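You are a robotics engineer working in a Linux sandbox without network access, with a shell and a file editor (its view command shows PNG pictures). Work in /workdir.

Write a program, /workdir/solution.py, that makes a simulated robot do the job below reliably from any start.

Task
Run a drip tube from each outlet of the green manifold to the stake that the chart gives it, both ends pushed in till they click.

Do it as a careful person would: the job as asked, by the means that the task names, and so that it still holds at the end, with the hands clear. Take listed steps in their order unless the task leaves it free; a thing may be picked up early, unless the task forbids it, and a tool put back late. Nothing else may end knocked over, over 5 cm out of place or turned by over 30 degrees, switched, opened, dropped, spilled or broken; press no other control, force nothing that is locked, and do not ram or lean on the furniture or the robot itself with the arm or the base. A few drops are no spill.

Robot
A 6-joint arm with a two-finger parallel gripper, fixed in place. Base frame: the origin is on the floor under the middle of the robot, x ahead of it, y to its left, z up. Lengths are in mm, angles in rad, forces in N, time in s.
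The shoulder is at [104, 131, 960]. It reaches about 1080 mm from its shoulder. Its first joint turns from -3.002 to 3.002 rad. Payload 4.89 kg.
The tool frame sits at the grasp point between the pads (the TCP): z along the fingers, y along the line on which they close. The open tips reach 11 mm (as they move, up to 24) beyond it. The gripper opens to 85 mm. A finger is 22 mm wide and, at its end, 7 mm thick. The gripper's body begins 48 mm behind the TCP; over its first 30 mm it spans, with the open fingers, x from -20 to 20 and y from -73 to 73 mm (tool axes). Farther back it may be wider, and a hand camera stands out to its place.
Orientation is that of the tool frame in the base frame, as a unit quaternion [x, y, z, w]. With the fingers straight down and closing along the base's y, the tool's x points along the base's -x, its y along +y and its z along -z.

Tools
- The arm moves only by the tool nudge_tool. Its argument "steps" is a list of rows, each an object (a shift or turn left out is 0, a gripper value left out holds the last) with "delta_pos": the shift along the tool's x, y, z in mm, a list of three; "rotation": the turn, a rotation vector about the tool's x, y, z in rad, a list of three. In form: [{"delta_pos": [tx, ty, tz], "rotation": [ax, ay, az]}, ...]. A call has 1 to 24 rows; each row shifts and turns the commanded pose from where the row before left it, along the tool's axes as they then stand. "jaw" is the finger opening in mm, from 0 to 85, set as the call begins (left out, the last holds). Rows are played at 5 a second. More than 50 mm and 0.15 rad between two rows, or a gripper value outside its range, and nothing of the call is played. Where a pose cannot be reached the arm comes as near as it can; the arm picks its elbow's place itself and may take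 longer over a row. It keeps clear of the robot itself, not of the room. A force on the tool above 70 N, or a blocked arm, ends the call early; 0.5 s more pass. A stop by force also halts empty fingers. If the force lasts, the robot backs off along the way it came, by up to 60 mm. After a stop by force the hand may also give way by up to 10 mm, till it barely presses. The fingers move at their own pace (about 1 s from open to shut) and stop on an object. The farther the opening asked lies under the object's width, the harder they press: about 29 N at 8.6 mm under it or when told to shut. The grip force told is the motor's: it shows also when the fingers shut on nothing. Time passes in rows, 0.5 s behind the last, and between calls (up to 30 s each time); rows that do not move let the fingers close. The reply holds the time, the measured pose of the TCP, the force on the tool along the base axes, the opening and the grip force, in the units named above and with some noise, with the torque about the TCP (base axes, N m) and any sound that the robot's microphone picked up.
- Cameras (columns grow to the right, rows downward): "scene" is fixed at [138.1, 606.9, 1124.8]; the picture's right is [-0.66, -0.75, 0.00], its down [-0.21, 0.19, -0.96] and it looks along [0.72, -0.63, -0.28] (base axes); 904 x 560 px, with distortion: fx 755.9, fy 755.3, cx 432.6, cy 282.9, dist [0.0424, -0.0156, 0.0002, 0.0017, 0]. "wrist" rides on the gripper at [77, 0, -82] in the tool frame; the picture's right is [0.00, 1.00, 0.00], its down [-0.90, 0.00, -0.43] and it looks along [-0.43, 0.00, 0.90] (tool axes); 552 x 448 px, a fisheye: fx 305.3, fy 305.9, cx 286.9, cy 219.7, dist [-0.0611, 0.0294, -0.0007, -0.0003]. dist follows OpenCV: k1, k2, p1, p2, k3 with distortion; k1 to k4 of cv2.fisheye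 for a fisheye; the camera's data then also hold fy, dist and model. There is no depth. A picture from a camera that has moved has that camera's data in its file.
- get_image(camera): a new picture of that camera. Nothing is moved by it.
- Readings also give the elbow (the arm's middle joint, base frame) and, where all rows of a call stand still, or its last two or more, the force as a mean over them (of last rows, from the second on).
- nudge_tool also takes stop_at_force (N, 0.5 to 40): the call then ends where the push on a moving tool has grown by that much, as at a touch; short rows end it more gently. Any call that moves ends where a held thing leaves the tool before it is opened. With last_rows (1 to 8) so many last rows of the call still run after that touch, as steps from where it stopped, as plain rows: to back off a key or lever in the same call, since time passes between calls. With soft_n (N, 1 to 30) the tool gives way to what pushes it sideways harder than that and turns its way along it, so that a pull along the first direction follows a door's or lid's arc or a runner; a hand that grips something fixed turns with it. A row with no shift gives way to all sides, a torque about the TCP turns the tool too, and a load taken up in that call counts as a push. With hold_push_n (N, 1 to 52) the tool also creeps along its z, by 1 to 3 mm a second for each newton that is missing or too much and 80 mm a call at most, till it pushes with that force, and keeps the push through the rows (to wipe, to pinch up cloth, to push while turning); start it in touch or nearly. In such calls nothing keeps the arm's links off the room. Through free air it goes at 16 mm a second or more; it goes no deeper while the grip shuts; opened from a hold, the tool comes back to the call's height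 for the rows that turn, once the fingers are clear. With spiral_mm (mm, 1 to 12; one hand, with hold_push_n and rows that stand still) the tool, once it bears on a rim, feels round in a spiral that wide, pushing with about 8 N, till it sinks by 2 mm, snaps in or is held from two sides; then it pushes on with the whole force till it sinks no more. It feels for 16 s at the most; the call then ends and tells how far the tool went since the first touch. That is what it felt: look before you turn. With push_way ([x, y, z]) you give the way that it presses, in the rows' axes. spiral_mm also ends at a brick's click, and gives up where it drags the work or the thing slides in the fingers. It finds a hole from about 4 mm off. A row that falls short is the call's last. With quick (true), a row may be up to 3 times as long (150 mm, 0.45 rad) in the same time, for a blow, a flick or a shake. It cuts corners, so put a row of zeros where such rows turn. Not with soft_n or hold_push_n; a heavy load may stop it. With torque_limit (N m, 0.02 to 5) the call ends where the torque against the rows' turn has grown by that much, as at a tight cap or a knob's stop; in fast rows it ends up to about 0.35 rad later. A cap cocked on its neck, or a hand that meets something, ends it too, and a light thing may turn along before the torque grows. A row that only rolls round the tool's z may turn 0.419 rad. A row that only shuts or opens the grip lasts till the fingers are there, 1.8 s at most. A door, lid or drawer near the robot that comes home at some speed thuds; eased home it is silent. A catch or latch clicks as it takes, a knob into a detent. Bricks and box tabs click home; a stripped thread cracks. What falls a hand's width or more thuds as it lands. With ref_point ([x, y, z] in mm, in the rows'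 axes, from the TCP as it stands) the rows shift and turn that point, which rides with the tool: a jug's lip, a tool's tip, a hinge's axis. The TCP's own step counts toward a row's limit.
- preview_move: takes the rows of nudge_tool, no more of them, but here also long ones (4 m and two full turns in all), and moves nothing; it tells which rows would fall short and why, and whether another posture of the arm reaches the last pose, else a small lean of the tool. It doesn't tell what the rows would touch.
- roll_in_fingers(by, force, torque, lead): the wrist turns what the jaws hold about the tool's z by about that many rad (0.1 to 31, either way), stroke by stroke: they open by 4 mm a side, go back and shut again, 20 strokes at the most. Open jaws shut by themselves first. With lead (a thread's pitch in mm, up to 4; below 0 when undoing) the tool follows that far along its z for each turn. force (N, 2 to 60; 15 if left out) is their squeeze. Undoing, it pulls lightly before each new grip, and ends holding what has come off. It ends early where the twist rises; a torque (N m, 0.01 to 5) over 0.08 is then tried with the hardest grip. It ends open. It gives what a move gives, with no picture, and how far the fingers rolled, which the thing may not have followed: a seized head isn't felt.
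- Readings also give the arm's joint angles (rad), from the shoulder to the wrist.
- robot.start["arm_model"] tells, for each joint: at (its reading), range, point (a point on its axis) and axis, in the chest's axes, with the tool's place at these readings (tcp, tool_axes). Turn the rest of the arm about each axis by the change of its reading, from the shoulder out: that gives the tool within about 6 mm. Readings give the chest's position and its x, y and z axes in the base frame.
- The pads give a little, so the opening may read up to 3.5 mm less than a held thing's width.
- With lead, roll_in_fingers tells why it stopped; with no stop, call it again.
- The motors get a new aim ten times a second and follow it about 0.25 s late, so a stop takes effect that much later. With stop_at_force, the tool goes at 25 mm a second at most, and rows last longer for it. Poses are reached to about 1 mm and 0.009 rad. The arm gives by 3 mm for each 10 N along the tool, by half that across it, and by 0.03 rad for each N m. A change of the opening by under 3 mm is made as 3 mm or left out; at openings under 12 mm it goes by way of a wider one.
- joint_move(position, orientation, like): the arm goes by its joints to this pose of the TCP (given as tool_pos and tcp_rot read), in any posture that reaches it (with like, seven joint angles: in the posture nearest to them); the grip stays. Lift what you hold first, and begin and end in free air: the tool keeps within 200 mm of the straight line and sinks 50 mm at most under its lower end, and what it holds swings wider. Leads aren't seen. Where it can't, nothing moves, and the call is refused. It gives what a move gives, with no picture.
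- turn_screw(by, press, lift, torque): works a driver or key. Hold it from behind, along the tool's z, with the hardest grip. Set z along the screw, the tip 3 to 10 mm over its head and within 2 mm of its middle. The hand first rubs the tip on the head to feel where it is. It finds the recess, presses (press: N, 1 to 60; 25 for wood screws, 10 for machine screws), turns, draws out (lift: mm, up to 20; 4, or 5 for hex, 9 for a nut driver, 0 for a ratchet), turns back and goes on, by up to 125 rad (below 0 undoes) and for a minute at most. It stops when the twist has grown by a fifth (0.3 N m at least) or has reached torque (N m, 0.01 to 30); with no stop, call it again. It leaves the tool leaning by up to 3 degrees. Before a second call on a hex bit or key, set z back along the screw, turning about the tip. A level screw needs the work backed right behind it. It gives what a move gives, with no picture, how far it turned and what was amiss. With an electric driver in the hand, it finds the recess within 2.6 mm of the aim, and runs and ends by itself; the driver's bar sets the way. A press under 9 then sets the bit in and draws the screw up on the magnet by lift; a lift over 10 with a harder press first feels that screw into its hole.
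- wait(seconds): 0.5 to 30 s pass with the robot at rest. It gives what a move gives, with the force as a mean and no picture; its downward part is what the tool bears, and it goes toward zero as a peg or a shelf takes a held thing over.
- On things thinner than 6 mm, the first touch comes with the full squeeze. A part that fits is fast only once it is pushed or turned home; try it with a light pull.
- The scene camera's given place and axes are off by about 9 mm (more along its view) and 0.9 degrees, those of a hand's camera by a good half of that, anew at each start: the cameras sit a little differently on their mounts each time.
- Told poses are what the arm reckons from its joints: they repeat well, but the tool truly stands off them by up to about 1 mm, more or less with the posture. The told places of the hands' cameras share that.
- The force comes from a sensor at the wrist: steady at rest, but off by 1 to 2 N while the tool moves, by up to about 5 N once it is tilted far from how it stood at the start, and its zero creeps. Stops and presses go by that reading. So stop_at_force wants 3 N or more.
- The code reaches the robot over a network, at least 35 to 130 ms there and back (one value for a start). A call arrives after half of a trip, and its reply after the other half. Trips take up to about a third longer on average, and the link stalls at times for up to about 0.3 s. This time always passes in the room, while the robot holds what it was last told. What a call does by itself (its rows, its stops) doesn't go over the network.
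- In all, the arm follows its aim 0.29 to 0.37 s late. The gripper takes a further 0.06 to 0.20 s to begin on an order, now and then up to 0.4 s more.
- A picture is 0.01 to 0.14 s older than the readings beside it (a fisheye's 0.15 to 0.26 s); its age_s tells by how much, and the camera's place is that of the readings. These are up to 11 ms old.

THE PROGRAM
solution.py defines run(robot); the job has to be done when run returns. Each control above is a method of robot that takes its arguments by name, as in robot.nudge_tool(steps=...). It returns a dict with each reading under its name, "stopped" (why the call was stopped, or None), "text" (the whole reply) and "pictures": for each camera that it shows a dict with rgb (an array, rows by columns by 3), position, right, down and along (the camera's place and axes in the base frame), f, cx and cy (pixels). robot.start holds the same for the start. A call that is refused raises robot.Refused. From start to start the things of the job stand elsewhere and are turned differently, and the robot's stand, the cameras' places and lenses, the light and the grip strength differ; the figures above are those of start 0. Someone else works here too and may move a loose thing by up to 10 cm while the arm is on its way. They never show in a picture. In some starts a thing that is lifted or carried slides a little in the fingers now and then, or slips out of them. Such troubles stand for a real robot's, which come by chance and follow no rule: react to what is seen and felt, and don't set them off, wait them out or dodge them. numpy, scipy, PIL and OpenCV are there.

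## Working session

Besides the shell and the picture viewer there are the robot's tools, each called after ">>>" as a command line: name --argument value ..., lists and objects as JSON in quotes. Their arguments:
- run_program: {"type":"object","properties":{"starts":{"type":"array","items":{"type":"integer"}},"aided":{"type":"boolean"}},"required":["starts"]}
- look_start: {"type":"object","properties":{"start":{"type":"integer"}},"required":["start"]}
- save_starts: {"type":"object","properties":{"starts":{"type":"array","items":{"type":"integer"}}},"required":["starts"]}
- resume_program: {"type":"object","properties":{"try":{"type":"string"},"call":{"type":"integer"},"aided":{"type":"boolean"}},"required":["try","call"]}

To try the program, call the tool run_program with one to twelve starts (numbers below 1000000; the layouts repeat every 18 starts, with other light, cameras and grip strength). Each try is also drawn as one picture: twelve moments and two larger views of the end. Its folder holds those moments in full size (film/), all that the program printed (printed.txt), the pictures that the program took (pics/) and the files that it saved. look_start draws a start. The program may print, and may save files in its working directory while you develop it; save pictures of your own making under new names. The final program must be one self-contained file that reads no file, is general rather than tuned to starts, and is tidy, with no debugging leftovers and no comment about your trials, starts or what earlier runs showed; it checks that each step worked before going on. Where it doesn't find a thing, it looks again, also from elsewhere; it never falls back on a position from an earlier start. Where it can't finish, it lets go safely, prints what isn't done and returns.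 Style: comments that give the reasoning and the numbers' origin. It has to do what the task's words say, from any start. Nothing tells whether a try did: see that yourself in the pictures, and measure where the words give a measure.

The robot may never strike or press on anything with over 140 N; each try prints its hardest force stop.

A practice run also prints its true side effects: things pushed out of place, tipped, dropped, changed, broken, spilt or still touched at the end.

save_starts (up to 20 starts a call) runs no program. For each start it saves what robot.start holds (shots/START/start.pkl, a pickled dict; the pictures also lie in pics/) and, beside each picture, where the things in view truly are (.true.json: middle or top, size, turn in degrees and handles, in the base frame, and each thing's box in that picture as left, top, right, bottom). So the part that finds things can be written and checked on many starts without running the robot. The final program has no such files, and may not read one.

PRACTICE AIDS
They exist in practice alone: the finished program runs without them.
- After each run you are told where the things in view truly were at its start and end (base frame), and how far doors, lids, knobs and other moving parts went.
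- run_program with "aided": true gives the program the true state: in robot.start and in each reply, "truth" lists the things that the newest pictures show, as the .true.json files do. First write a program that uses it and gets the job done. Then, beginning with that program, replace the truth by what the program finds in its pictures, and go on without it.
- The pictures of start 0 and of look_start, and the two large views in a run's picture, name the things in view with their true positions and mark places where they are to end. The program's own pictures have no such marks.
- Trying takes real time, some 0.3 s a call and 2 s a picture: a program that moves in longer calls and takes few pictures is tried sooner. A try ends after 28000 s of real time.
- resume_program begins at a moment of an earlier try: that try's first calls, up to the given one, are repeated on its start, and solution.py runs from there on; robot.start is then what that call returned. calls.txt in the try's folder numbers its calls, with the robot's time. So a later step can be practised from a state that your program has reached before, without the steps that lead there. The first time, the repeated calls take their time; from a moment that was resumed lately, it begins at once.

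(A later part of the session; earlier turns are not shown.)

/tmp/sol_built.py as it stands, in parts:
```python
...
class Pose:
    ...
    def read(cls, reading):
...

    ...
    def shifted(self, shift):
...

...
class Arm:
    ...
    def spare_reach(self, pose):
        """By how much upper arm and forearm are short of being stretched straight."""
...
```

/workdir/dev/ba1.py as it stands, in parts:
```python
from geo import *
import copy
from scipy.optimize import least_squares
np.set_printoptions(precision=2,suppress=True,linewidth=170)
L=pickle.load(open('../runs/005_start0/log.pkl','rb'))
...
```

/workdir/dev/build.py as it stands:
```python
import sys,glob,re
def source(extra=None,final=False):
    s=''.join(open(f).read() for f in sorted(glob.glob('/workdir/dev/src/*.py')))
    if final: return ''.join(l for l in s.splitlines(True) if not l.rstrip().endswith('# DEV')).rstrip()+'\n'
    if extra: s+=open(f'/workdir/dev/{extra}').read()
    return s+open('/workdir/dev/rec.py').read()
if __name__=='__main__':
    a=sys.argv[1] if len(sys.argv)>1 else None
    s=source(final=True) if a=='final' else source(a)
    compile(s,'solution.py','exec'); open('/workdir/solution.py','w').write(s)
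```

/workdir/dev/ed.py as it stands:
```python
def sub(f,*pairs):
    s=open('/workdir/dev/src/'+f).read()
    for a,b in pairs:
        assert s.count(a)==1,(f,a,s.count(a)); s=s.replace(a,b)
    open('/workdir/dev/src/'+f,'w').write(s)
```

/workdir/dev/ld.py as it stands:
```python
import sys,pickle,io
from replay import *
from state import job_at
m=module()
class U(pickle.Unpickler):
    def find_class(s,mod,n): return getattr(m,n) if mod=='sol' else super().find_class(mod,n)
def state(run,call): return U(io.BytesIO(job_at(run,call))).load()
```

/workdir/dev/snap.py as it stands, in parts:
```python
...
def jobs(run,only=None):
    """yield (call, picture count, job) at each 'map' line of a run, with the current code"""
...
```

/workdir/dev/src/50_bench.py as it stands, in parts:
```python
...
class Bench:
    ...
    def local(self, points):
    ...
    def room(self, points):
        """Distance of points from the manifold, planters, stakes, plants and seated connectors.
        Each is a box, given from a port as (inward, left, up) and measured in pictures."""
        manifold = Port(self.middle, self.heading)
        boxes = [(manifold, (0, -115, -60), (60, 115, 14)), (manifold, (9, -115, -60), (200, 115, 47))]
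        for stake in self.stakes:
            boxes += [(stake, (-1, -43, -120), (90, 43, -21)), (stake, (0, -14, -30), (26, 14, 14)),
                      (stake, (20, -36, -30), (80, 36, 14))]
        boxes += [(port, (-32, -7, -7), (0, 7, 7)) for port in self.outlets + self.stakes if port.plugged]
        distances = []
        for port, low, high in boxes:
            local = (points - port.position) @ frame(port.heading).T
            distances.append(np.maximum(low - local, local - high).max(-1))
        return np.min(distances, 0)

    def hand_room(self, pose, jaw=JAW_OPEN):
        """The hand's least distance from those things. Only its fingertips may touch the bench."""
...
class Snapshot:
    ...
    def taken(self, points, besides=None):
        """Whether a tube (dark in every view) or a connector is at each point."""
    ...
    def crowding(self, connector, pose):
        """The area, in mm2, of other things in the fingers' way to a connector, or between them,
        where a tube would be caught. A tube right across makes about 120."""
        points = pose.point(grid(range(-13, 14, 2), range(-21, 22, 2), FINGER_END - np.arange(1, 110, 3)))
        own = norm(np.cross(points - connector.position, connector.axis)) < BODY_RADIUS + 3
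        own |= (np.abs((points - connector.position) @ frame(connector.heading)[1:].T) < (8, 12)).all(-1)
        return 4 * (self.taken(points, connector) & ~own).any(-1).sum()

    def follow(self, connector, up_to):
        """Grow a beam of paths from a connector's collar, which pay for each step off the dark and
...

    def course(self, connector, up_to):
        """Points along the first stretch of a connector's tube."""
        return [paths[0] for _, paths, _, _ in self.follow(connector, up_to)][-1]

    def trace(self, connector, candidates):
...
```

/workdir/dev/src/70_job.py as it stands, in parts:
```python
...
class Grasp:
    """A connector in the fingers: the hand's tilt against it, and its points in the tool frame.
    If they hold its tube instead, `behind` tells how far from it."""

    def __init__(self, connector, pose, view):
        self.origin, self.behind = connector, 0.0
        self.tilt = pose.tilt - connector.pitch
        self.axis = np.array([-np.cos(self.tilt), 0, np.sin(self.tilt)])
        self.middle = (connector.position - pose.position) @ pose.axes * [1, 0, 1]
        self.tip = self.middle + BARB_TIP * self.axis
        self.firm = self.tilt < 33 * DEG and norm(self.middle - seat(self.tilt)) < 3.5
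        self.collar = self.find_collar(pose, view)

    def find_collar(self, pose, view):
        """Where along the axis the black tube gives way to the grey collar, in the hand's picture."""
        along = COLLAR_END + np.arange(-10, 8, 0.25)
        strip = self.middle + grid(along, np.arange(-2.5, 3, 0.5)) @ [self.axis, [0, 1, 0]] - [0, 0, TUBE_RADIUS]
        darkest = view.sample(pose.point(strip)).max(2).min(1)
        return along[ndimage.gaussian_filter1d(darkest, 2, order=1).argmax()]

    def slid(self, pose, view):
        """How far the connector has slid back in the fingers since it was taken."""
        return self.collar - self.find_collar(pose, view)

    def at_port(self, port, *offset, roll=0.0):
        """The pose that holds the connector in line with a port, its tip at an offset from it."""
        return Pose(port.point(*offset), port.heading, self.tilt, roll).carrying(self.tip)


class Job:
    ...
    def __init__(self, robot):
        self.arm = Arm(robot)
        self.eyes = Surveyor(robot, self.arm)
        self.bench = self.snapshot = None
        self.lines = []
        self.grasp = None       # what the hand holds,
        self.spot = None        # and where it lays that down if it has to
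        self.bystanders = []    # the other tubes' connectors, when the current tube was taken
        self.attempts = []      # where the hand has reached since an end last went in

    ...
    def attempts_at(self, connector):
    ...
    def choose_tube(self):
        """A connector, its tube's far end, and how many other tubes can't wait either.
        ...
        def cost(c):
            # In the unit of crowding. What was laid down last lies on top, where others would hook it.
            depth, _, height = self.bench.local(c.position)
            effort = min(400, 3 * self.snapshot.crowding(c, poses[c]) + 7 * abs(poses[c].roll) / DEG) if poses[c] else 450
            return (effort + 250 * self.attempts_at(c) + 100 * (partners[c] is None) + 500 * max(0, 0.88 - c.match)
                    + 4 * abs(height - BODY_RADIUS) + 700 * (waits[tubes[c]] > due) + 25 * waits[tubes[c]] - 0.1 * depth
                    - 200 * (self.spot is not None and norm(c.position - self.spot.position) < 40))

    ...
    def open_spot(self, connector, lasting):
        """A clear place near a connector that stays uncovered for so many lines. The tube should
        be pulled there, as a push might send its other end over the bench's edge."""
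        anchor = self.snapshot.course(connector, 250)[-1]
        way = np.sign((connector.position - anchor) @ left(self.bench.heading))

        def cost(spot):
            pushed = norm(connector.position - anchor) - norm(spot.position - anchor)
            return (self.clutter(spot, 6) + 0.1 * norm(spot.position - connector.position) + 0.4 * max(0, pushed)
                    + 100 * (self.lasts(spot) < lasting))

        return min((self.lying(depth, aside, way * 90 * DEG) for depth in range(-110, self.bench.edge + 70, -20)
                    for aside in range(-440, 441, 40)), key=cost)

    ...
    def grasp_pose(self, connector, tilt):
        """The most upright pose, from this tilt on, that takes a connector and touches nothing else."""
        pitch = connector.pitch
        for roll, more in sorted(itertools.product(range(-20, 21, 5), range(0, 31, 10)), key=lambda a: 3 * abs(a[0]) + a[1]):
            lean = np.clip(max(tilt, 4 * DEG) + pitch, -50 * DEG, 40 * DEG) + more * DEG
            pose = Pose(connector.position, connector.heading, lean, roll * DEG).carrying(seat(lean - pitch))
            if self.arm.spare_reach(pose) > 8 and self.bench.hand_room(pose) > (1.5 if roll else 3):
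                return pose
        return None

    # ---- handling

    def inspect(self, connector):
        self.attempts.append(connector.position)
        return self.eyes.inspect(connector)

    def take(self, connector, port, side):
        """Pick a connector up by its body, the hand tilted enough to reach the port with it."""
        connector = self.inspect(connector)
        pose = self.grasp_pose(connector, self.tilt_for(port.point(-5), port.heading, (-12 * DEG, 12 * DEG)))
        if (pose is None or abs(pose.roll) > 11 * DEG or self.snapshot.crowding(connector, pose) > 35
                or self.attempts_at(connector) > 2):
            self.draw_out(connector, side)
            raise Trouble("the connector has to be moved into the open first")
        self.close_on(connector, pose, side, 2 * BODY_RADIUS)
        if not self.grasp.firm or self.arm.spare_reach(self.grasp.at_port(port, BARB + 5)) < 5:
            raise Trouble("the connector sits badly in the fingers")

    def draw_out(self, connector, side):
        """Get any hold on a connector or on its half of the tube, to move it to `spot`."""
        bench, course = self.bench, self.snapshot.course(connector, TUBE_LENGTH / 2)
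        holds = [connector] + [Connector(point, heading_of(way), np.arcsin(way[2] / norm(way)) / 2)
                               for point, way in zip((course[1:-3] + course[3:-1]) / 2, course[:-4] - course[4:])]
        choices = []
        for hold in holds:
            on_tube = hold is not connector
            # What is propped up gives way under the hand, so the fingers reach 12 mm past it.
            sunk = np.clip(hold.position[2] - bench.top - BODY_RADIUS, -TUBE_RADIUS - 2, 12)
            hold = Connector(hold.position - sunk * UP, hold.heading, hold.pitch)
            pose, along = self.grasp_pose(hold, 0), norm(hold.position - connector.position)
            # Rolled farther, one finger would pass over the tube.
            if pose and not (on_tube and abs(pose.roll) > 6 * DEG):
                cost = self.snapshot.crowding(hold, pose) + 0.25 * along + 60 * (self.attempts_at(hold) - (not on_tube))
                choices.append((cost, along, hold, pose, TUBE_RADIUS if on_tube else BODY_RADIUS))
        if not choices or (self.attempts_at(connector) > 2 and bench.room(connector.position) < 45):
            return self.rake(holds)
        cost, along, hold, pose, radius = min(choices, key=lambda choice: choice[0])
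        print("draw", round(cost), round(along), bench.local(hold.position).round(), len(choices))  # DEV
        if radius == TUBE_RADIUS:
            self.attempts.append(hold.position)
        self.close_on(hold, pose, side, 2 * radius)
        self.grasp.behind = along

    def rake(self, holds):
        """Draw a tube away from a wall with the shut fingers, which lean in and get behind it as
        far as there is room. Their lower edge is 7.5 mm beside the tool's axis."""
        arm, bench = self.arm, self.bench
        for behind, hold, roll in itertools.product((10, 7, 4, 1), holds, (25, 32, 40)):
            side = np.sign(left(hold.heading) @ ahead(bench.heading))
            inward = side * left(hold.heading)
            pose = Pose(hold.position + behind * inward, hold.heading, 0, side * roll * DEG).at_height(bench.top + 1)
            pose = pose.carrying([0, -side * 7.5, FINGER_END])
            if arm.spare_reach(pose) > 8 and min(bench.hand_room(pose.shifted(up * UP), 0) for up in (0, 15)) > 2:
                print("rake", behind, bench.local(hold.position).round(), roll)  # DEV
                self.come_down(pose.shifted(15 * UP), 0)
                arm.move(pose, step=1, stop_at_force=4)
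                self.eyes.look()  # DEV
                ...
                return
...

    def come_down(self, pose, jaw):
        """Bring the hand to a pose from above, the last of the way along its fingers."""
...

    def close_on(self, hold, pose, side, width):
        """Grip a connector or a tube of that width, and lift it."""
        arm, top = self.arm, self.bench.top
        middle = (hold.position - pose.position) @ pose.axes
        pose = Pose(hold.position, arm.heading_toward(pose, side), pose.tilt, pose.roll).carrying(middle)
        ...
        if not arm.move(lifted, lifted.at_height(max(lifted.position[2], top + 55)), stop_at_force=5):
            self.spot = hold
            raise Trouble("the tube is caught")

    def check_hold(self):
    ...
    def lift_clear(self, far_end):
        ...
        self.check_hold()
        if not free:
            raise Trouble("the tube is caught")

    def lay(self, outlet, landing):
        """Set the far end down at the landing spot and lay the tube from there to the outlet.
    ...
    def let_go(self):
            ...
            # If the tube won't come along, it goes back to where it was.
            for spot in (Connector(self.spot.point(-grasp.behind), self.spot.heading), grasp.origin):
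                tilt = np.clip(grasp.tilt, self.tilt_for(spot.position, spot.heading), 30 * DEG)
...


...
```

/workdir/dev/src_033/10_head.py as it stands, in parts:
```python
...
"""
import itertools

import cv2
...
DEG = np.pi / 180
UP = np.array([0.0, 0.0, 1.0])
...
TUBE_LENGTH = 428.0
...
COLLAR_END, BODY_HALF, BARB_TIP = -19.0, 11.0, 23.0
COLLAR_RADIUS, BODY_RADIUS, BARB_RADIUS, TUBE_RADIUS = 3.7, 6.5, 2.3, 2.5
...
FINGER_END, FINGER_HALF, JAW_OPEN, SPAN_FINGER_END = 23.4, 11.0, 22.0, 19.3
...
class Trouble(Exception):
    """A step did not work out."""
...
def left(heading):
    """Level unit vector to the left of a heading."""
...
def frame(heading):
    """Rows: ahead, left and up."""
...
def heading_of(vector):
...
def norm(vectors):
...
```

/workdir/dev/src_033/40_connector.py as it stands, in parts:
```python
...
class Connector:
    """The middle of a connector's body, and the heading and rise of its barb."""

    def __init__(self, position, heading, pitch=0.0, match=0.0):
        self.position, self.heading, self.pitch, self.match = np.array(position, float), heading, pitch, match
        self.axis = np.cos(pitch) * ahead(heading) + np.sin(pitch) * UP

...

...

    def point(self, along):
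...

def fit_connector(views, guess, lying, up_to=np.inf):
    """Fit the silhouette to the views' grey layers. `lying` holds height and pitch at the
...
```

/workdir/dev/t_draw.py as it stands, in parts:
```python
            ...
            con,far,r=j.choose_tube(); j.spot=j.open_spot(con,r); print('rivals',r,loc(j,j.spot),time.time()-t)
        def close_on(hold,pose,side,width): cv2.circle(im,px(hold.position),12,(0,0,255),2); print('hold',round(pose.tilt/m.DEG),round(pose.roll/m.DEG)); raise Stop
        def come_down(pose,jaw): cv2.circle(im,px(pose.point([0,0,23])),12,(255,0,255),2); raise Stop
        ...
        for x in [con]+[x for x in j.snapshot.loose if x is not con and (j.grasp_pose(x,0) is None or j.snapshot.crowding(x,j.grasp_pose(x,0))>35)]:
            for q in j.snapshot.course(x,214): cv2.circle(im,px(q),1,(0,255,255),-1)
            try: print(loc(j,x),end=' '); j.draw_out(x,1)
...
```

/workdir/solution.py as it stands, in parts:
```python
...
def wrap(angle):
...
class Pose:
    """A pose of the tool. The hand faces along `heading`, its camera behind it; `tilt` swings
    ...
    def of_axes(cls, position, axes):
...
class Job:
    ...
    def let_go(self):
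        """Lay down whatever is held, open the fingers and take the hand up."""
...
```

View /tmp/o.png

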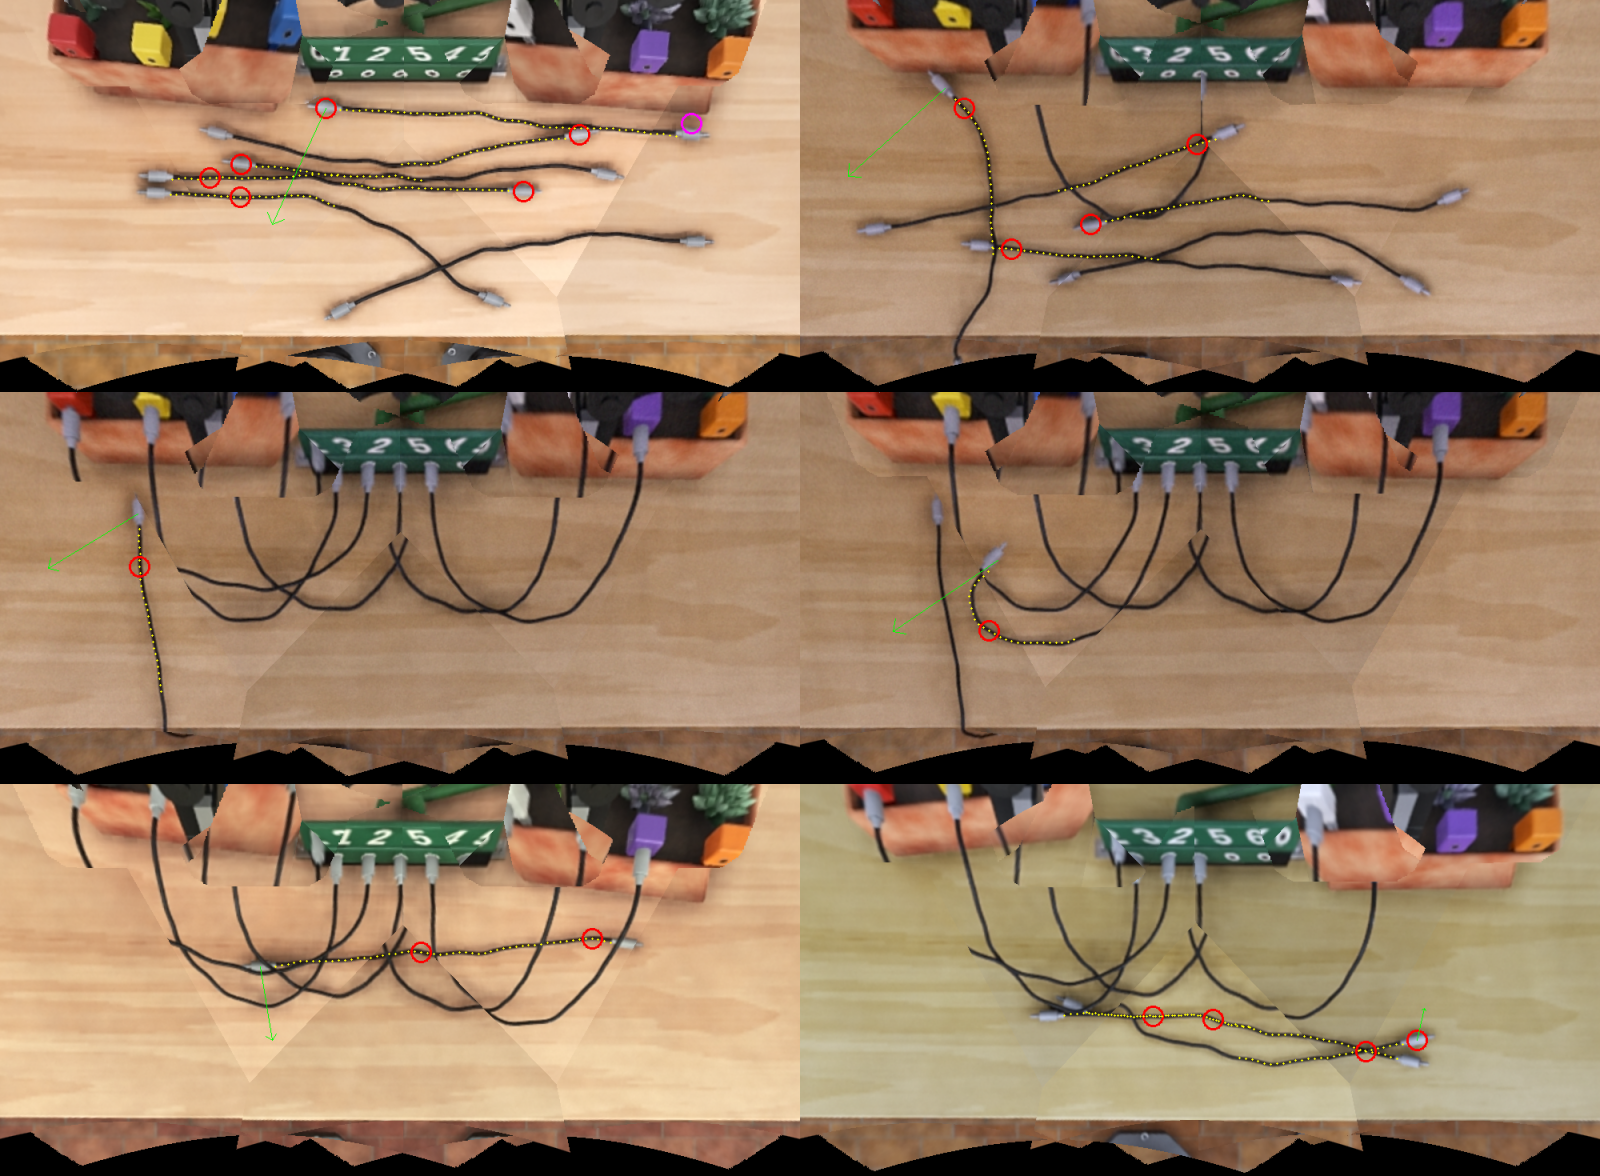

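```bash
cd /workdir/dev; python3 - <<'E'
from ed import sub
sub('40_connector.py',
('''    """The middle of a connector's body, and the heading and rise of its barb."""

''','''    """The middle of a connector's body, and the heading and rise of its barb."""

    radius, behind = BODY_RADIUS, 0.0

'''),
('''def fit_connector(''','''class Stretch(Connector):
    """A bit of tube, `behind` mm from its connector, that the hand may take in its stead."""

    radius = TUBE_RADIUS

    def __init__(self, front, rear, behind):
        super().__init__((front + rear) / 2, heading_of(front - rear), np.arcsin((front - rear)[2] / norm(front - rear)))
        self.behind = behind


def fit_connector('''))
sub('50_bench.py',
('''        own = norm(np.cross(points - connector.position, connector.axis)) < BODY_RADIUS + 3
        own |= (np.abs((points - connector.position) @ frame(connector.heading)[1:].T) < (8, 12)).all(-1)
''','''        across = np.array([left(connector.heading), np.cross(connector.axis, left(connector.heading))])
        own = (np.abs((points - connector.position) @ across.T) < (connector.radius + 2, 12)).all(-1)
'''),
('''        return 4 * (self.taken(points, connector) & ~own).any(-1).sum()
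''','''        return 4 * (self.taken(points, connector) & ~own).any(-1).sum()
'''),
('''    def course(self, connector, up_to):
        """Points along the first stretch of a connector's tube."""
        return [paths[0] for _, paths, _, _ in self.follow(connector, up_to)][-1]
''','''    def course(self, connector):
        """Stretches along a connector's half of the tube."""
        *_, (length, paths, _, _) = self.follow(connector, TUBE_LENGTH / 2)
        behind = np.linspace(0, length, len(paths[0])) - COLLAR_END
        return [Stretch(*stretch) for stretch in zip(paths[0], paths[0, 4:], behind[2:])]
'''))
s=open('src/70_job.py').read()
a=s.index('    def draw_out'); b=s.index('    def rake')
s=s[:a]+'''    def draw_out(self, connector, side):
        """Get any hold on a connector or its tube, so that letting go moves it to `spot`."""
        cost, hold, pose = self.best_hold(connector)
        if hold is None:
            return self.rake(connector)
        print("draw", round(cost), round(hold.behind), self.bench.local(hold.position).round())  # DEV
        self.close_on(hold, pose, side)

'''+s[b:]
open('src/70_job.py','w').write(s)
sub('70_job.py',
('''    def rake(self, holds):''','''    def rake(self, connector):'''),
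('''        arm, bench = self.arm, self.bench
        for behind, hold, roll in itertools.product((10, 7, 4, 1), holds, (25, 32, 40)):
''','''        arm, bench, holds = self.arm, self.bench, [connector] + self.snapshot.course(connector)
        for behind, hold, roll in itertools.product((10, 7, 4, 1), sorted(holds, key=self.attempts_at), (25, 32, 40)):
'''),
('''                self.come_down(pose.shifted(15 * UP), 0)
''','''                self.attempts.append(hold.position)
                self.come_down(pose.shifted(15 * UP), 0)
'''),
('''    def inspect(self, connector):
        self.attempts.append(connector.position)
        return self.eyes.inspect(connector)
''','''    def inspect(self, connector):
        try:
            return self.eyes.inspect(connector)
        except Trouble:
            self.attempts.append(connector.position)
            raise
'''),
('''        if (pose is None or abs(pose.roll) > 11 * DEG or self.snapshot.crowding(connector, pose) > 35
                or self.attempts_at(connector) > 2):
''','''        if not self.is_easy(connector, pose):
'''),
('''        self.close_on(connector, pose, side, 2 * BODY_RADIUS)
''','''        self.close_on(connector, pose, side)
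'''),
('''    def close_on(self, hold, pose, side, width):
        """Grip a connector or a tube of that width, and lift it."""
        arm, top = self.arm, self.bench.top
''','''    def close_on(self, hold, pose, side):
        """Grip a connector or a stretch of tube, and lift it."""
        arm, top, width = self.arm, self.bench.top, 2 * hold.radius
        self.attempts.append(hold.position)
'''),
('''        return None

    # ---- handling
''','''        return None

    def is_easy(self, connector, pose):
        """Whether a pose promises a grasp that is good for plugging."""
        return (pose is not None and abs(pose.roll) < 11 * DEG and self.attempts_at(connector) < 2
                and self.snapshot.crowding(connector, pose) < 36)

    def best_hold(self, connector):
        """Where a connector or its tube can be gripped somehow: a cost, the hold and the pose."""
        best = 300, None, None
        for hold in [connector] + self.snapshot.course(connector):
            # What is propped up gives way under the hand, so the fingers reach 12 mm past it.
            hold = copy.copy(hold)
            hold.position = hold.position - np.clip(hold.position[2] - self.bench.top - BODY_RADIUS, -4, 12) * UP
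            cost = 0.25 * hold.behind + 120 * self.attempts_at(hold)
            pose = cost < best[0] and self.grasp_pose(hold, 0)
            # Rolled farther, one finger would pass over a tube.
            if pose and not (hold.behind and abs(pose.roll) > 6 * DEG):
                cost += 2 * self.snapshot.crowding(hold, pose)
                best = min(best, (cost, hold, pose), key=lambda choice: choice[0])
        return best

    # ---- handling
'''),
('''            effort = min(400, 3 * self.snapshot.crowding(c, poses[c]) + 7 * abs(poses[c].roll) / DEG) if poses[c] else 450
            return (effort + 250 * self.attempts_at(c)''','''            easy = self.is_easy(c, poses[c])
            effort = 2 * self.snapshot.crowding(c, poses[c]) + 7 * abs(poses[c].roll) / DEG if easy else 150 + self.best_hold(c)[0]
            return (effort + 200 * self.attempts_at(c)'''),
('''        anchor = self.snapshot.course(connector, 250)[-1]
''','''        anchor = self.snapshot.course(connector)[-1].position
'''),
('''    """A connector in the fingers: the hand's tilt against it, and its points in the tool frame.
    If they hold its tube instead, `behind` tells how far from it."""
''','''    """A connector in the fingers: where it lay, the hand's tilt against it, and its points in the tool frame."""
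'''),
('''        self.origin, self.behind = connector, 0.0
''','''        self.origin = connector
'''),
('self.spot.point(-grasp.behind)','self.spot.point(-grasp.origin.behind)'),
('''            self.spot = hold
            raise Trouble("the tube is caught")
''','''            self.spot = None
            raise Trouble("the tube is caught")
'''),
('''        if not free:
            raise Trouble("the tube is caught")
''','''        if not free:
            self.spot = None
            raise Trouble("the tube is caught")
'''),
('''            for spot in (Connector(self.spot.point(-grasp.origin.behind), self.spot.heading), grasp.origin):
''','''            wanted = self.spot and Connector(self.spot.point(-grasp.origin.behind), self.spot.heading)
            for spot in filter(None, (wanted, grasp.origin)):
'''),
('''            if self.arm.spare_reach(pose) > 8 and self.bench.hand_room(pose) > (1.5 if roll else 3):
''','''            if self.arm.spare_reach(pose) > 8 and self.bench.hand_room(pose, JAW_OPEN - 4 * bool(roll)) > (2 if roll else 3):
'''))
sub('10_head.py',('import itertools\n','import copy\nimport itertools\n'))
s=open('t_draw.py').read()
s=s.replace('side,width)','side)').replace('j.snapshot.course(x,214): cv2.circle(im,px(q)','j.snapshot.course(x): cv2.circle(im,px(q.position)')
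open('t_draw.py','w').write(s)
E
/usr/bin/time -v python3 t_draw.py 33_13:45 33_4:171,554,635 33_0:492 33_5:426 2>&1 | grep -v "^\s[A-LN-Z]" | tr '\n' ';' | cut -c1-2600
```

```text
bash: line 493: /usr/bin/time: No such file or directory;
```

```bash
cd /workdir/dev; echo "import resource; print('MB',resource.getrusage(0).ru_maxrss//1024)" >> t_draw.py; python3 t_draw.py 33_13:45 33_4:171,554,635 33_0:492 33_5:426 2>&1 | tr '\n' ';' | cut -c1-2600
```

```text
== 33_13 45 [];A [-25.  93.   6.] [ -60. -364.    6.] 217 32 wait 0 [0, 3, 3, 4, 6, 6];rivals 0 (-170, 160, 6, 90) 20.13194251060486;(-25, 93, 6, 86) draw 64 0 [-25.  93.   6.];hold 4 -20;(-95, 199, 6, 80) draw 296 0 [-95. 199.   6.];hold 4 0;(-58, -224, 6, -77) draw 21 83 [ -69. -143.    6.];hold 14 0;(-129, -154, 6, -92) draw 88 0 [-129. -154.    6.];hold 4 0;(-112, 304, 6, 85) draw 151 59 [-112.  246.    6.];hold 11 0;(-60, -364, 6, -91) rake 10 [ -60. -364.    6.] 32;(-132, 306, 6, 86) draw 49 99 [-136.  208.    6.];hold 4 0;30.552594661712646;== 33_4 171 [];A [-138. -315.    6.] [-170.  137.    6.] 114 0 wait 4 [1, 4, 5, 5, 5];rivals 0 (-190, -320, 6, -90) 8.287480354309082;(-138, -315, 6, -66) draw 0 0 [-138. -315.    6.];hold 4 0;(-170, 137, 6, 102) draw 37 147 [-140.   -7.    6.];hold 4 0;(-56, -36, 6, -66) draw 11 43 [-70.   4.   6.];hold 12 0;(-198, 278, 6, 82) draw 11 43 [-201.  236.    6.];hold 7 0;10.757976293563843;== 33_4 554 [];A [-42. 328.   6.] None 271 200 wait 0 [0];rivals 0 (-110, 440, 6, 90) 2.324779510498047;(-42, 328, 6, 6) draw 17 67 [-108.  325.    6.];hold 1 0;2.8626415729522705;== 33_4 635 [];B (array([-100.,  253.,   24.]), -38) [ 4.49 53.58];(-100, 253, 24, -38) draw 27 107 [-183.  270.    6.];hold 17 0;3.0081748962402344;== 33_0 492 [];A [ -90. -282.    6.] [-118.  175.    6.] 188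 None wait 0 [0];rivals 0 (-130, -360, 6, -90) 4.409647464752197;(-90, -282, 6, -96) draw 29 115 [ -90. -168.    6.];hold 14 0;(-118, 175, 6, 91) draw 49 195 [-101.  -18.    6.];hold 4 0;6.211313247680664;== 33_5 426 [];A [-166.  159.    6.] [-210. -271.    6.] 248 204 wait 2 [2, 2];rivals 0 (-230, 160, 6, 90) 5.429561614990234;(-166, 159, 6, 63) draw 27 107 [-180.   56.    6.];hold 4 0;(-179, 189, 6, 92) draw 33 131 [-180.   59.    6.];hold 4 0;(-210, -271, 6, -77) draw 33 131 [-233. -143.    6.];hold 4 0;(-237, -264, 6, -101) draw 31 123 [-208. -146.    6.];hold 4 0;7.932950258255005;MB 265;
```

```bash
cd /workdir/dev; python3 - <<'E'
from ed import sub
sub('50_bench.py',
('''            local = (points - port.position) @ frame(port.heading).T
            distances.append(np.maximum(low - local, local - high).max(-1))
        return np.min(distances, 0)
''','''            local = frame(port.heading) @ (np.reshape(points, (-1, 3)) - port.position).T
            distances.append(np.maximum(np.c_[list(low)] - local, local - np.c_[list(high)]).max(0))
        return np.min(distances, 0).reshape(np.shape(points)[:-1])
'''))
E
cat > t_prof.py <<'E'
from snap import *
import cProfile,pstats
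pr=cProfile.Profile(); pr.enable()
for c,p,j in jobs('33_13',lambda k,c,j:c==45):
    con,far,r=j.choose_tube(); j.open_spot(con,r)
pr.disable(); pstats.Stats(pr).sort_stats('cumtime').print_stats(22)
E
python3 t_prof.py | cut -c1-130 | tail -28; free -m
```

```text
   Ordered by: cumulative time
   List reduced from 569 to 22 due to restriction <22>

   ncalls  tottime  percall  cumtime  percall filename:lineno(function)
        1    0.000    0.000   13.909   13.909 /tmp/sol_built.py:1097(choose_tube)
      978    1.070    0.001    9.099    0.009 /tmp/sol_built.py:731(follow)
     1269    0.024    0.000    7.572    0.006 /tmp/sol_built.py:696(darkness)
        2    0.002    0.001    7.385    3.692 /workdir/dev/snap.py:3(jobs)
        1    0.001    0.001    7.242    7.242 /tmp/sol_built.py:675(__init__)
        5    0.009    0.002    7.160    1.432 /tmp/sol_built.py:575(spot_connectors)
       13    0.000    0.000    7.001    0.539 /tmp/sol_built.py:1114(cost)
5327/2019    0.002    0.000    6.959    0.003 {built-in method builtins.min}
        9    0.004    0.000    6.852    0.761 /tmp/sol_built.py:1195(best_hold)
      199    0.030    0.000    6.824    0.034 /tmp/sol_built.py:536(fit_connector)
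        1    0.000    0.000    6.717    6.717 /tmp/sol_built.py:772(pair)
       12    0.031    0.003    6.717    0.560 /tmp/sol_built.py:761(trace)
    13689    0.043    0.000    6.098    0.000 /tmp/sol_built.py:258(sample)
    20037    0.359    0.000    5.589    0.000 /tmp/sol_built.py:559(errors)
    19844    0.036    0.000    5.578    0.000 /tmp/sol_built.py:569(<lambda>)
    14002    4.944    0.000    5.374    0.000 /tmp/sol_built.py:237(project)
      386    0.110    0.000    5.370    0.014 {built-in method scipy.optimize._minpack._lmder}


               total        used        free      shared  buff/cache   available
Mem:            3984         347        3397          13         472        3637
Swap:              0           0           0
```

```bash
cd /workdir/dev; python3 build.py; python3 -m pyflakes ../solution.py 2>/dev/null | head; cat > t_fake.py <<'E'
# drive the handling code against a trivial kinematic stand-in, to catch slips of the pen
from snap import *
class Fake:
    def __init__(s,j): s.j=j; s.p=j.arm.aim.position.copy(); s.A=j.arm.aim.axes.copy(); s.o=22; s.w=12.8
    def nudge_tool(s,steps,jaw=None,**k):
        assert 0<len(steps)<=24
        for r in steps:
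            assert m.norm(r['delta_pos'])<=50 and m.norm(r.get('rotation',[0]))<=.15,r
            s.p=s.p+s.A@r['delta_pos']; s.A=s.A@m.Rotation.from_rotvec(r.get('rotation',[0,0,0])).as_matrix()
        if jaw is not None: s.o=max(jaw,s.w)
        q=m.Pose.of_axes(s.p,s.A); print('   ',len(steps),s.j.bench.local(q.point([0,0,23.4])).round(),round(m.wrap(q.heading-s.j.bench.heading)/m.DEG),round(q.tilt/m.DEG),round(q.roll/m.DEG),jaw,k.get('stop_at_force'),round(s.j.bench.hand_room(q,s.o)))
        return dict(tool_pos=s.p,tcp_rot=m.Rotation.from_matrix(s.A).as_quat(),opening=s.o,stopped=None,contact_force=[0,0,0])
for run,call,w in (('33_13',45,12.8),('33_0',492,4.2)):
  for c,p,j in jobs(run,lambda k,c,j:c==call):
    f=j.arm.robot=Fake(j); f.w=w; j.eyes.look=lambda *a,**k:j.snapshot.views[0]
    con,far,r=j.choose_tube(); j.spot=j.open_spot(con,r); j.draw_out(con,1); j.let_go()
    if run=='33_13': f.w=0; j.rake(far); j.let_go()
E
python3 t_fake.py
```

```text
A [-25.  93.   6.] [ -60. -364.    6.] 217 32 wait 0 [0, 3, 3, 4, 6, 6]
draw 64 0 [-25.  93.   6.]
    19 [-56.  84. 143.] 86 4 -20 18.0 None 59
    5 [-44.  86.  56.] 86 4 -20 None None 26
    9 [-29.  88.  14.] 86 4 -20 None 6 10
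    17 [-23.  89.  -1.] 86 4 -20 None 4 1
    1 [-24.  88.   2.] 86 4 -20 None None 3
    3 [-24.  88.   2.] 86 4 -20 0 None 5
take False 12.8 [-0. -0. -0.] tilt 4 roll -20 collar -18.0
    2 [-34.  87.  33.] 86 4 -20 None 5 19
put down [-170.   160.     6.5]
    15 [-170.  153.   36.] 90 4 0 None 5 68
    9 [-170.  155.    3.] 90 4 0 None 5 38
    2 [-170.  155.    3.] 90 4 0 22.0 None 38
    6 [-170.  149.   81.] 90 4 0 None None 71
    3 [-170.  149.  142.] 90 4 0 None None 85
rake 10 [ -60. -364.    6.] 32
    24 [ -96. -303.  144.] -71 0 28 0 None 57
    3 [ -87. -363.  145.] -91 0 32 0 None 46
    5 [ -68. -363.   58.] -91 0 32 None None 27
    10 [ -44. -364.   20.] -91 0 32 None 6 3
    16 [ -44. -364.    5.] -91 0 32 None 4 3
    16 [-104. -363.    5.] -91 0 32 None 7 28
raked [-110.48 -362.67    1.5 ] None
    3 [-117. -363.   27.] -91 0 32 None None 49
    3 [-117. -363.   27.] -91 0 32 22.0 None 43
    4 [-148. -362.   76.] -91 0 32 None None 93
    3 [-148. -362.  145.] -91 0 32 None None 98
A [ -90. -282.    6.] [-118.  175.    6.] 188 None wait 0 [0]
draw 29 115 [ -90. -168.    6.]
    12 [ -93. -142.  142.] -83 14 0 22.0 None 35
    5 [ -92. -151.   56.] -83 14 0 None None 26
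    9 [ -91. -162.   12.] -83 14 0 None 6 11
    12 [ -91. -164.    0.] -83 14 0 None 4 7
    1 [ -91. -164.    3.] -83 14 0 None None 9
    3 [ -91. -164.    3.] -83 14 0 0 None 9
take False 4.2 [-0.  0. -0.] tilt 14 roll 0 collar -12.25
    4 [ -94. -136.  115.] -83 14 0 None 5 36
put down [-130.  -245.     6.5]
    9 [-130. -213.  112.] -90 14 0 None 5 47
    24 [-130. -236.   20.] -90 14 0 None 5 15
    4 [-130. -240.    5.] -90 14 0 None 5 12
    3 [-130. -240.    5.] -90 14 0 22.0 None 12
    6 [-130. -221.   80.] -90 14 0 None None 29
    3 [-130. -221.  142.] -90 14 0 None None 52
```

>>> run_program --starts '[0,4,13,9,21,28,30,35]'

```text
start 0: the program ran to its end; ended at 1202 s after 575 calls; force stops 0; side effects: none; picture: runs/034_start0/film.png
truly, at the start (base frame, mm): drip tube middle [715.0, -48.0, 739.0]; tube connector middle [726.0, 183.0, 743.0], turned 9.0 degrees; tube connector middle [700.0, -278.0, 743.0], turned -180.0 degrees; drip tube middle [694.0, 64.0, 739.0]; tube connector middle [706.0, 291.0, 743.0], turned -167.0 degrees; tube connector middle [643.0, -161.0, 743.0], turned -13.0 degrees; drip tube middle [807.0, 2.0, 743.0]; tube connector middle [787.0, 232.0, 743.0], turned -166.0 degrees; tube connector middle [836.0, -226.0, 743.0], turned -2.0 degrees; drip tube middle [880.0, 228.0, 739.0]; tube connector middle [776.0, 421.0, 743.0], turned -145.0 degrees; tube connector middle [888.0, 5.0, 743.0], turned -9.0 degrees; drip tube middle [794.0, 95.0, 739.0]; tube connector middle [768.0, 325.0, 743.0], turned 19.0 degrees; tube connector middle [801.0, -135.0, 743.0], turned 131.0 degrees; drip tube middle [849.0, 76.0, 739.0]
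truly, at the end (base frame, mm): drip tube middle [790.0, -111.0, 779.0]; tube connector middle [887.0, -222.0, 838.0], turned 81.0 degrees; tube connector middle [904.0, -11.0, 776.0], turned -108.0 degrees; drip tube middle [790.0, -161.0, 788.0]; tube connector middle [906.0, -47.0, 776.0], turned 88.0 degrees; tube connector middle [881.0, -294.0, 838.0], turned -96.0 degrees; drip tube middle [822.0, 244.0, 792.0]; tube connector middle [933.0, 379.0, 838.0], turned -48.0 degrees; tube connector middle [901.0, 97.0, 776.0], turned 92.0 degrees; drip tube middle [793.0, -54.0, 773.0]; tube connector middle [901.0, 61.0, 776.0], turned 93.0 degrees; tube connector middle [892.0, -151.0, 838.0], turned -107.0 degrees; drip tube middle [805.0, 227.0, 780.0]; tube connector middle [900.0, 133.0, 776.0], turned -81.0 degrees; tube connector middle [928.0, 307.0, 838.0], turned 93.0 degrees; drip tube middle [810.0, 141.0, 774.0]

start 4: the program ran to its end; ended at 1980 s after 846 calls; force stops 0; side effects: none; picture: runs/034_start4/film.png
truly, at the start (base frame, mm): drip tube middle [721.0, -13.0, 738.0]; tube connector middle [688.0, 211.0, 740.0], turned -155.0 degrees; tube connector middle [673.0, -227.0, 740.0], turned -32.0 degrees; drip tube middle [707.0, 91.0, 736.0]; tube connector middle [730.0, 321.0, 740.0], turned 126.0 degrees; tube connector middle [681.0, -138.0, 740.0], turned 154.0 degrees; drip tube middle [778.0, -48.0, 737.0]; tube connector middle [754.0, 181.0, 740.0], turned 12.0 degrees; tube connector middle [783.0, -275.0, 740.0], turned -161.0 degrees; drip tube middle [905.0, 91.0, 736.0]; tube connector middle [907.0, 322.0, 740.0], turned 159.0 degrees; tube connector middle [902.0, -140.0, 740.0], turned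 5.0 degrees; drip tube middle [834.0, -32.0, 738.0]; tube connector middle [887.0, 189.0, 740.0], turned -22.0 degrees; tube connector middle [848.0, -257.0, 740.0], turned -168.0 degrees; drip tube middle [832.0, 135.0, 737.0]
truly, at the end (base frame, mm): drip tube middle [806.0, -56.0, 769.0]; tube connector middle [895.0, -164.0, 835.0], turned 97.0 degrees; tube connector middle [914.0, 58.0, 773.0], turned 91.0 degrees; drip tube middle [805.0, -129.0, 776.0]; tube connector middle [904.0, -235.0, 835.0], turned 97.0 degrees; tube connector middle [914.0, -14.0, 773.0], turned 144.0 degrees; drip tube middle [832.0, 248.0, 787.0]; tube connector middle [938.0, 382.0, 835.0], turned -90.0 degrees; tube connector middle [915.0, 94.0, 773.0], turned -96.0 degrees; drip tube middle [817.0, 226.0, 773.0]; tube connector middle [915.0, 130.0, 773.0], turned 43.0 degrees; tube connector middle [935.0, 310.0, 835.0], turned 92.0 degrees; drip tube middle [814.0, -186.0, 795.0]; tube connector middle [913.0, -307.0, 835.0], turned -83.0 degrees; tube connector middle [913.0, -50.0, 773.0], turned -65.0 degrees; drip tube middle [824.0, 152.0, 769.0]

start 13: the program ran to its end; ended at 1895 s after 901 calls; force stops 1, the hardest at 73 N; side effects: none; picture: runs/034_start13/film.png
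truly, at the start (base frame, mm): drip tube middle [512.0, 293.0, 739.0]; tube connector middle [317.0, 412.0, 741.0], turned -111.0 degrees; tube connector middle [674.0, 132.0, 741.0], turned 40.0 degrees; drip tube middle [394.0, 493.0, 738.0]; tube connector middle [276.0, 685.0, 741.0], turned 40.0 degrees; tube connector middle [453.0, 277.0, 741.0], turned -161.0 degrees; drip tube middle [634.0, 410.0, 738.0]; tube connector middle [496.0, 595.0, 741.0], turned 84.0 degrees; tube connector middle [771.0, 223.0, 741.0], turned 170.0 degrees; drip tube middle [438.0, 517.0, 738.0]; tube connector middle [292.0, 697.0, 741.0], turned 61.0 degrees; tube connector middle [581.0, 337.0, 741.0], turned 140.0 degrees; drip tube middle [516.0, 448.0, 738.0]; tube connector middle [374.0, 629.0, 741.0], turned -148.0 degrees; tube connector middle [664.0, 273.0, 741.0], turned 12.0 degrees; drip tube middle [515.0, 488.0, 738.0]
truly, at the end (base frame, mm): drip tube middle [539.0, 393.0, 774.0]; tube connector middle [683.0, 370.0, 836.0], turned 114.0 degrees; tube connector middle [559.0, 546.0, 774.0], turned 135.0 degrees; drip tube middle [577.0, 339.0, 781.0]; tube connector middle [725.0, 311.0, 836.0], turned 123.0 degrees; tube connector middle [605.0, 491.0, 774.0], turned -54.0 degrees; drip tube middle [422.0, 530.0, 770.0]; tube connector middle [582.0, 519.0, 774.0], turned 128.0 degrees; tube connector middle [420.0, 667.0, 836.0], turned 127.0 degrees; drip tube middle [354.0, 612.0, 788.0]; tube connector middle [378.0, 727.0, 836.0], turned -52.0 degrees; tube connector middle [511.0, 600.0, 774.0], turned -61.0 degrees; drip tube middle [341.0, 534.0, 761.0]; tube connector middle [546.0, 566.0, 748.0], turned 179.0 degrees; tube connector middle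 [190.0, 409.0, 691.0], turned -124.0 degrees; drip tube middle [362.0, 615.0, 792.0]
  return _methods._mean(a, axis=axis, dtype=dtype,
  ret = um.true_divide(
  ret = ret.dtype.type(ret / rcount)

start 9: the program ran to its end; ended at 1347 s after 610 calls; force stops 0; side effects: none; picture: runs/034_start9/film.png
truly, at the start (base frame, mm): drip tube middle [624.0, 13.0, 744.0]; tube connector middle [587.0, 236.0, 748.0], turned -175.0 degrees; tube connector middle [569.0, -195.0, 748.0], turned -49.0 degrees; drip tube middle [607.0, 164.0, 746.0]; tube connector middle [651.0, 390.0, 748.0], turned -8.0 degrees; tube connector middle [557.0, -61.0, 748.0], turned 144.0 degrees; drip tube middle [718.0, -2.0, 747.0]; tube connector middle [787.0, 215.0, 748.0], turned -21.0 degrees; tube connector middle [642.0, -202.0, 749.0], turned -170.0 degrees; drip tube middle [706.0, 122.0, 746.0]; tube connector middle [736.0, 351.0, 748.0], turned -9.0 degrees; tube connector middle [672.0, -105.0, 747.0], turned 159.0 degrees; drip tube middle [714.0, 31.0, 744.0]; tube connector middle [697.0, 258.0, 747.0], turned -11.0 degrees; tube connector middle [722.0, -198.0, 748.0], turned -178.0 degrees; drip tube middle [773.0, 93.0, 744.0]
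truly, at the end (base frame, mm): drip tube middle [679.0, -138.0, 792.0]; tube connector middle [794.0, -24.0, 781.0], turned 85.0 degrees; tube connector middle [776.0, -255.0, 843.0], turned -90.0 degrees; drip tube middle [677.0, -84.0, 782.0]; tube connector middle [794.0, 12.0, 781.0], turned 68.0 degrees; tube connector middle [775.0, -183.0, 843.0], turned -90.0 degrees; drip tube middle [727.0, 268.0, 800.0]; tube connector middle [841.0, 406.0, 843.0], turned 94.0 degrees; tube connector middle [793.0, 121.0, 781.0], turned -87.0 degrees; drip tube middle [709.0, 254.0, 784.0]; tube connector middle [793.0, 156.0, 781.0], turned -88.0 degrees; tube connector middle [842.0, 334.0, 843.0], turned -106.0 degrees; drip tube middle [682.0, -22.0, 776.0]; tube connector middle [772.0, -111.0, 843.0], turned -31.0 degrees; tube connector middle [794.0, 84.0, 781.0], turned -94.0 degrees; drip tube middle [715.0, 169.0, 780.0]

start 21: the program ran to its end; ended at 1898 s after 839 calls; force stops 0; side effects: none; picture: runs/034_start21/film.png
truly, at the start (base frame, mm): drip tube middle [642.0, -110.0, 743.0]; tube connector middle [637.0, 109.0, 746.0], turned 2.0 degrees; tube connector middle [740.0, -312.0, 746.0], turned -179.0 degrees; drip tube middle [710.0, 74.0, 743.0]; tube connector middle [690.0, 304.0, 746.0], turned 147.0 degrees; tube connector middle [727.0, -156.0, 746.0], turned 166.0 degrees; drip tube middle [851.0, -142.0, 743.0]; tube connector middle [862.0, 89.0, 746.0], turned 155.0 degrees; tube connector middle [845.0, -373.0, 746.0], turned 56.0 degrees; drip tube middle [854.0, 95.0, 744.0]; tube connector middle [832.0, 320.0, 746.0], turned 1.0 degrees; tube connector middle [876.0, -133.0, 746.0], turned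 -156.0 degrees; drip tube middle [759.0, -41.0, 743.0]; tube connector middle [731.0, 188.0, 746.0], turned 155.0 degrees; tube connector middle [803.0, -267.0, 746.0], turned 24.0 degrees; drip tube middle [827.0, -2.0, 743.0]
truly, at the end (base frame, mm): drip tube middle [784.0, -114.0, 775.0]; tube connector middle [880.0, -208.0, 841.0], turned 94.0 degrees; tube connector middle [891.0, -4.0, 779.0], turned -157.0 degrees; drip tube middle [783.0, -184.0, 782.0]; tube connector middle [892.0, -76.0, 779.0], turned -47.0 degrees; tube connector middle [887.0, -280.0, 841.0], turned -89.0 degrees; drip tube middle [789.0, -236.0, 793.0]; tube connector middle [894.0, -352.0, 841.0], turned 95.0 degrees; tube connector middle [893.0, -113.0, 779.0], turned 93.0 degrees; drip tube middle [794.0, 62.0, 775.0]; tube connector middle [892.0, -40.0, 779.0], turned -86.0 degrees; tube connector middle [895.0, 176.0, 841.0], turned 104.0 degrees; drip tube middle [786.0, 163.0, 780.0]; tube connector middle [898.0, 248.0, 842.0], turned -91.0 degrees; tube connector middle [891.0, 68.0, 779.0], turned -109.0 degrees; drip tube middle [804.0, 178.0, 795.0]

start 28: the program ran to its end; ended at 1648 s after 722 calls; force stops 0; side effects: none; picture: runs/034_start28/film.png
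truly, at the start (base frame, mm): drip tube middle [601.0, -52.0, 747.0]; tube connector middle [546.0, 163.0, 749.0], turned -149.0 degrees; tube connector middle [565.0, -273.0, 749.0], turned -21.0 degrees; drip tube middle [588.0, 125.0, 747.0]; tube connector middle [651.0, 347.0, 749.0], turned -21.0 degrees; tube connector middle [530.0, -96.0, 749.0], turned 174.0 degrees; drip tube middle [638.0, -13.0, 747.0]; tube connector middle [676.0, 201.0, 749.0], turned 6.0 degrees; tube connector middle [511.0, -192.0, 749.0], turned 143.0 degrees; drip tube middle [706.0, 162.0, 746.0]; tube connector middle [767.0, 379.0, 749.0], turned -26.0 degrees; tube connector middle [672.0, -64.0, 749.0], turned 174.0 degrees; drip tube middle [707.0, -16.0, 745.0]; tube connector middle [751.0, 210.0, 749.0], turned 137.0 degrees; tube connector middle [694.0, -246.0, 749.0], turned 14.0 degrees; drip tube middle [761.0, 32.0, 746.0]
truly, at the end (base frame, mm): drip tube middle [680.0, -33.0, 779.0]; tube connector middle [776.0, -140.0, 844.0], turned 88.0 degrees; tube connector middle [788.0, 74.0, 782.0], turned 88.0 degrees; drip tube middle [688.0, 259.0, 799.0]; tube connector middle [789.0, 110.0, 782.0], turned -91.0 degrees; tube connector middle [778.0, 399.0, 844.0], turned 104.0 degrees; drip tube middle [679.0, -152.0, 794.0]; tube connector middle [776.0, -284.0, 844.0], turned -90.0 degrees; tube connector middle [784.0, -34.0, 782.0], turned -92.0 degrees; drip tube middle [672.0, 222.0, 792.0]; tube connector middle [771.0, 328.0, 844.0], turned -91.0 degrees; tube connector middle [790.0, 146.0, 782.0], turned -96.0 degrees; drip tube middle [674.0, 155.0, 777.0]; tube connector middle [765.0, 256.0, 844.0], turned -87.0 degrees; tube connector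 middle [786.0, 38.0, 782.0], turned -131.0 degrees; drip tube middle [675.0, -114.0, 784.0]

start 30: the program ran to its end; ended at 1902 s after 846 calls; force stops 0; side effects: none; picture: runs/034_start30/film.png
truly, at the start (base frame, mm): drip tube middle [604.0, -109.0, 740.0]; tube connector middle [604.0, 115.0, 742.0], turned 158.0 degrees; tube connector middle [649.0, -333.0, 742.0], turned 0.0 degrees; drip tube middle [632.0, -27.0, 739.0]; tube connector middle [688.0, 196.0, 742.0], turned 168.0 degrees; tube connector middle [605.0, -255.0, 742.0], turned 127.0 degrees; drip tube middle [670.0, -94.0, 739.0]; tube connector middle [728.0, 125.0, 742.0], turned -3.0 degrees; tube connector middle [684.0, -320.0, 742.0], turned -174.0 degrees; drip tube middle [764.0, 56.0, 740.0]; tube connector middle [802.0, 278.0, 742.0], turned -165.0 degrees; tube connector middle [726.0, -172.0, 742.0], turned -6.0 degrees; drip tube middle [776.0, -95.0, 743.0]; tube connector middle [811.0, 130.0, 742.0], turned -14.0 degrees; tube connector middle [810.0, -316.0, 743.0], turned -132.0 degrees; drip tube middle [775.0, -12.0, 739.0]
truly, at the end (base frame, mm): drip tube middle [721.0, -186.0, 776.0]; tube connector middle [815.0, -290.0, 837.0], turned 88.0 degrees; tube connector middle [835.0, -76.0, 775.0], turned 87.0 degrees; drip tube middle [721.0, -227.0, 784.0]; tube connector middle [832.0, -112.0, 775.0], turned 83.0 degrees; tube connector middle [813.0, -362.0, 837.0], turned -99.0 degrees; drip tube middle [730.0, -112.0, 771.0]; tube connector middle [818.0, -218.0, 837.0], turned 82.0 degrees; tube connector middle [842.0, -4.0, 775.0], turned -101.0 degrees; drip tube middle [752.0, 174.0, 773.0]; tube connector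 middle [862.0, 236.0, 837.0], turned 99.0 degrees; tube connector middle [848.0, 67.0, 775.0], turned 87.0 degrees; drip tube middle [754.0, 71.0, 771.0]; tube connector middle [839.0, -40.0, 775.0], turned -88.0 degrees; tube connector middle [875.0, 165.0, 837.0], turned 109.0 degrees; drip tube middle [752.0, 174.0, 785.0]

start 35: the program ran to its end; ended at 1507 s after 674 calls; force stops 0; side effects: none; picture: runs/034_start35/film.png
truly, at the start (base frame, mm): drip tube middle [742.0, 141.0, 744.0]; tube connector middle [688.0, 365.0, 746.0], turned 16.0 degrees; tube connector middle [801.0, -82.0, 746.0], turned -155.0 degrees; drip tube middle [645.0, 51.0, 743.0]; tube connector middle [637.0, 281.0, 746.0], turned 2.0 degrees; tube connector middle [662.0, -179.0, 746.0], turned 155.0 degrees; drip tube middle [695.0, -52.0, 743.0]; tube connector middle [640.0, 164.0, 746.0], turned 35.0 degrees; tube connector middle [679.0, -276.0, 746.0], turned -5.0 degrees; drip tube middle [686.0, 39.0, 746.0]; tube connector middle [559.0, 232.0, 746.0], turned -144.0 degrees; tube connector middle [828.0, -141.0, 746.0], turned 43.0 degrees; drip tube middle [763.0, 16.0, 743.0]; tube connector middle [800.0, 241.0, 746.0], turned 171.0 degrees; tube connector middle [767.0, -206.0, 746.0], turned 165.0 degrees; drip tube middle [733.0, -12.0, 746.0]
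truly, at the end (base frame, mm): drip tube middle [709.0, 124.0, 777.0]; tube connector middle [816.0, 27.0, 779.0], turned -67.0 degrees; tube connector middle [814.0, 224.0, 841.0], turned 108.0 degrees; drip tube middle [725.0, -57.0, 776.0]; tube connector middle [836.0, -149.0, 841.0], turned -32.0 degrees; tube connector middle [814.0, 63.0, 779.0], turned -175.0 degrees; drip tube middle [736.0, -179.0, 792.0]; tube connector middle [852.0, -292.0, 842.0], turned 101.0 degrees; tube connector middle [825.0, -45.0, 779.0], turned 100.0 degrees; drip tube middle [728.0, -129.0, 783.0]; tube connector middle [821.0, -9.0, 779.0], turned 96.0 degrees; tube connector middle [844.0, -221.0, 841.0], turned 96.0 degrees; drip tube middle [699.0, 220.0, 793.0]; tube connector middle [787.0, 365.0, 841.0], turned -79.0 degrees; tube connector middle [811.0, 99.0, 779.0], turned -97.0 degrees; drip tube middle [690.0, 209.0, 785.0]
```

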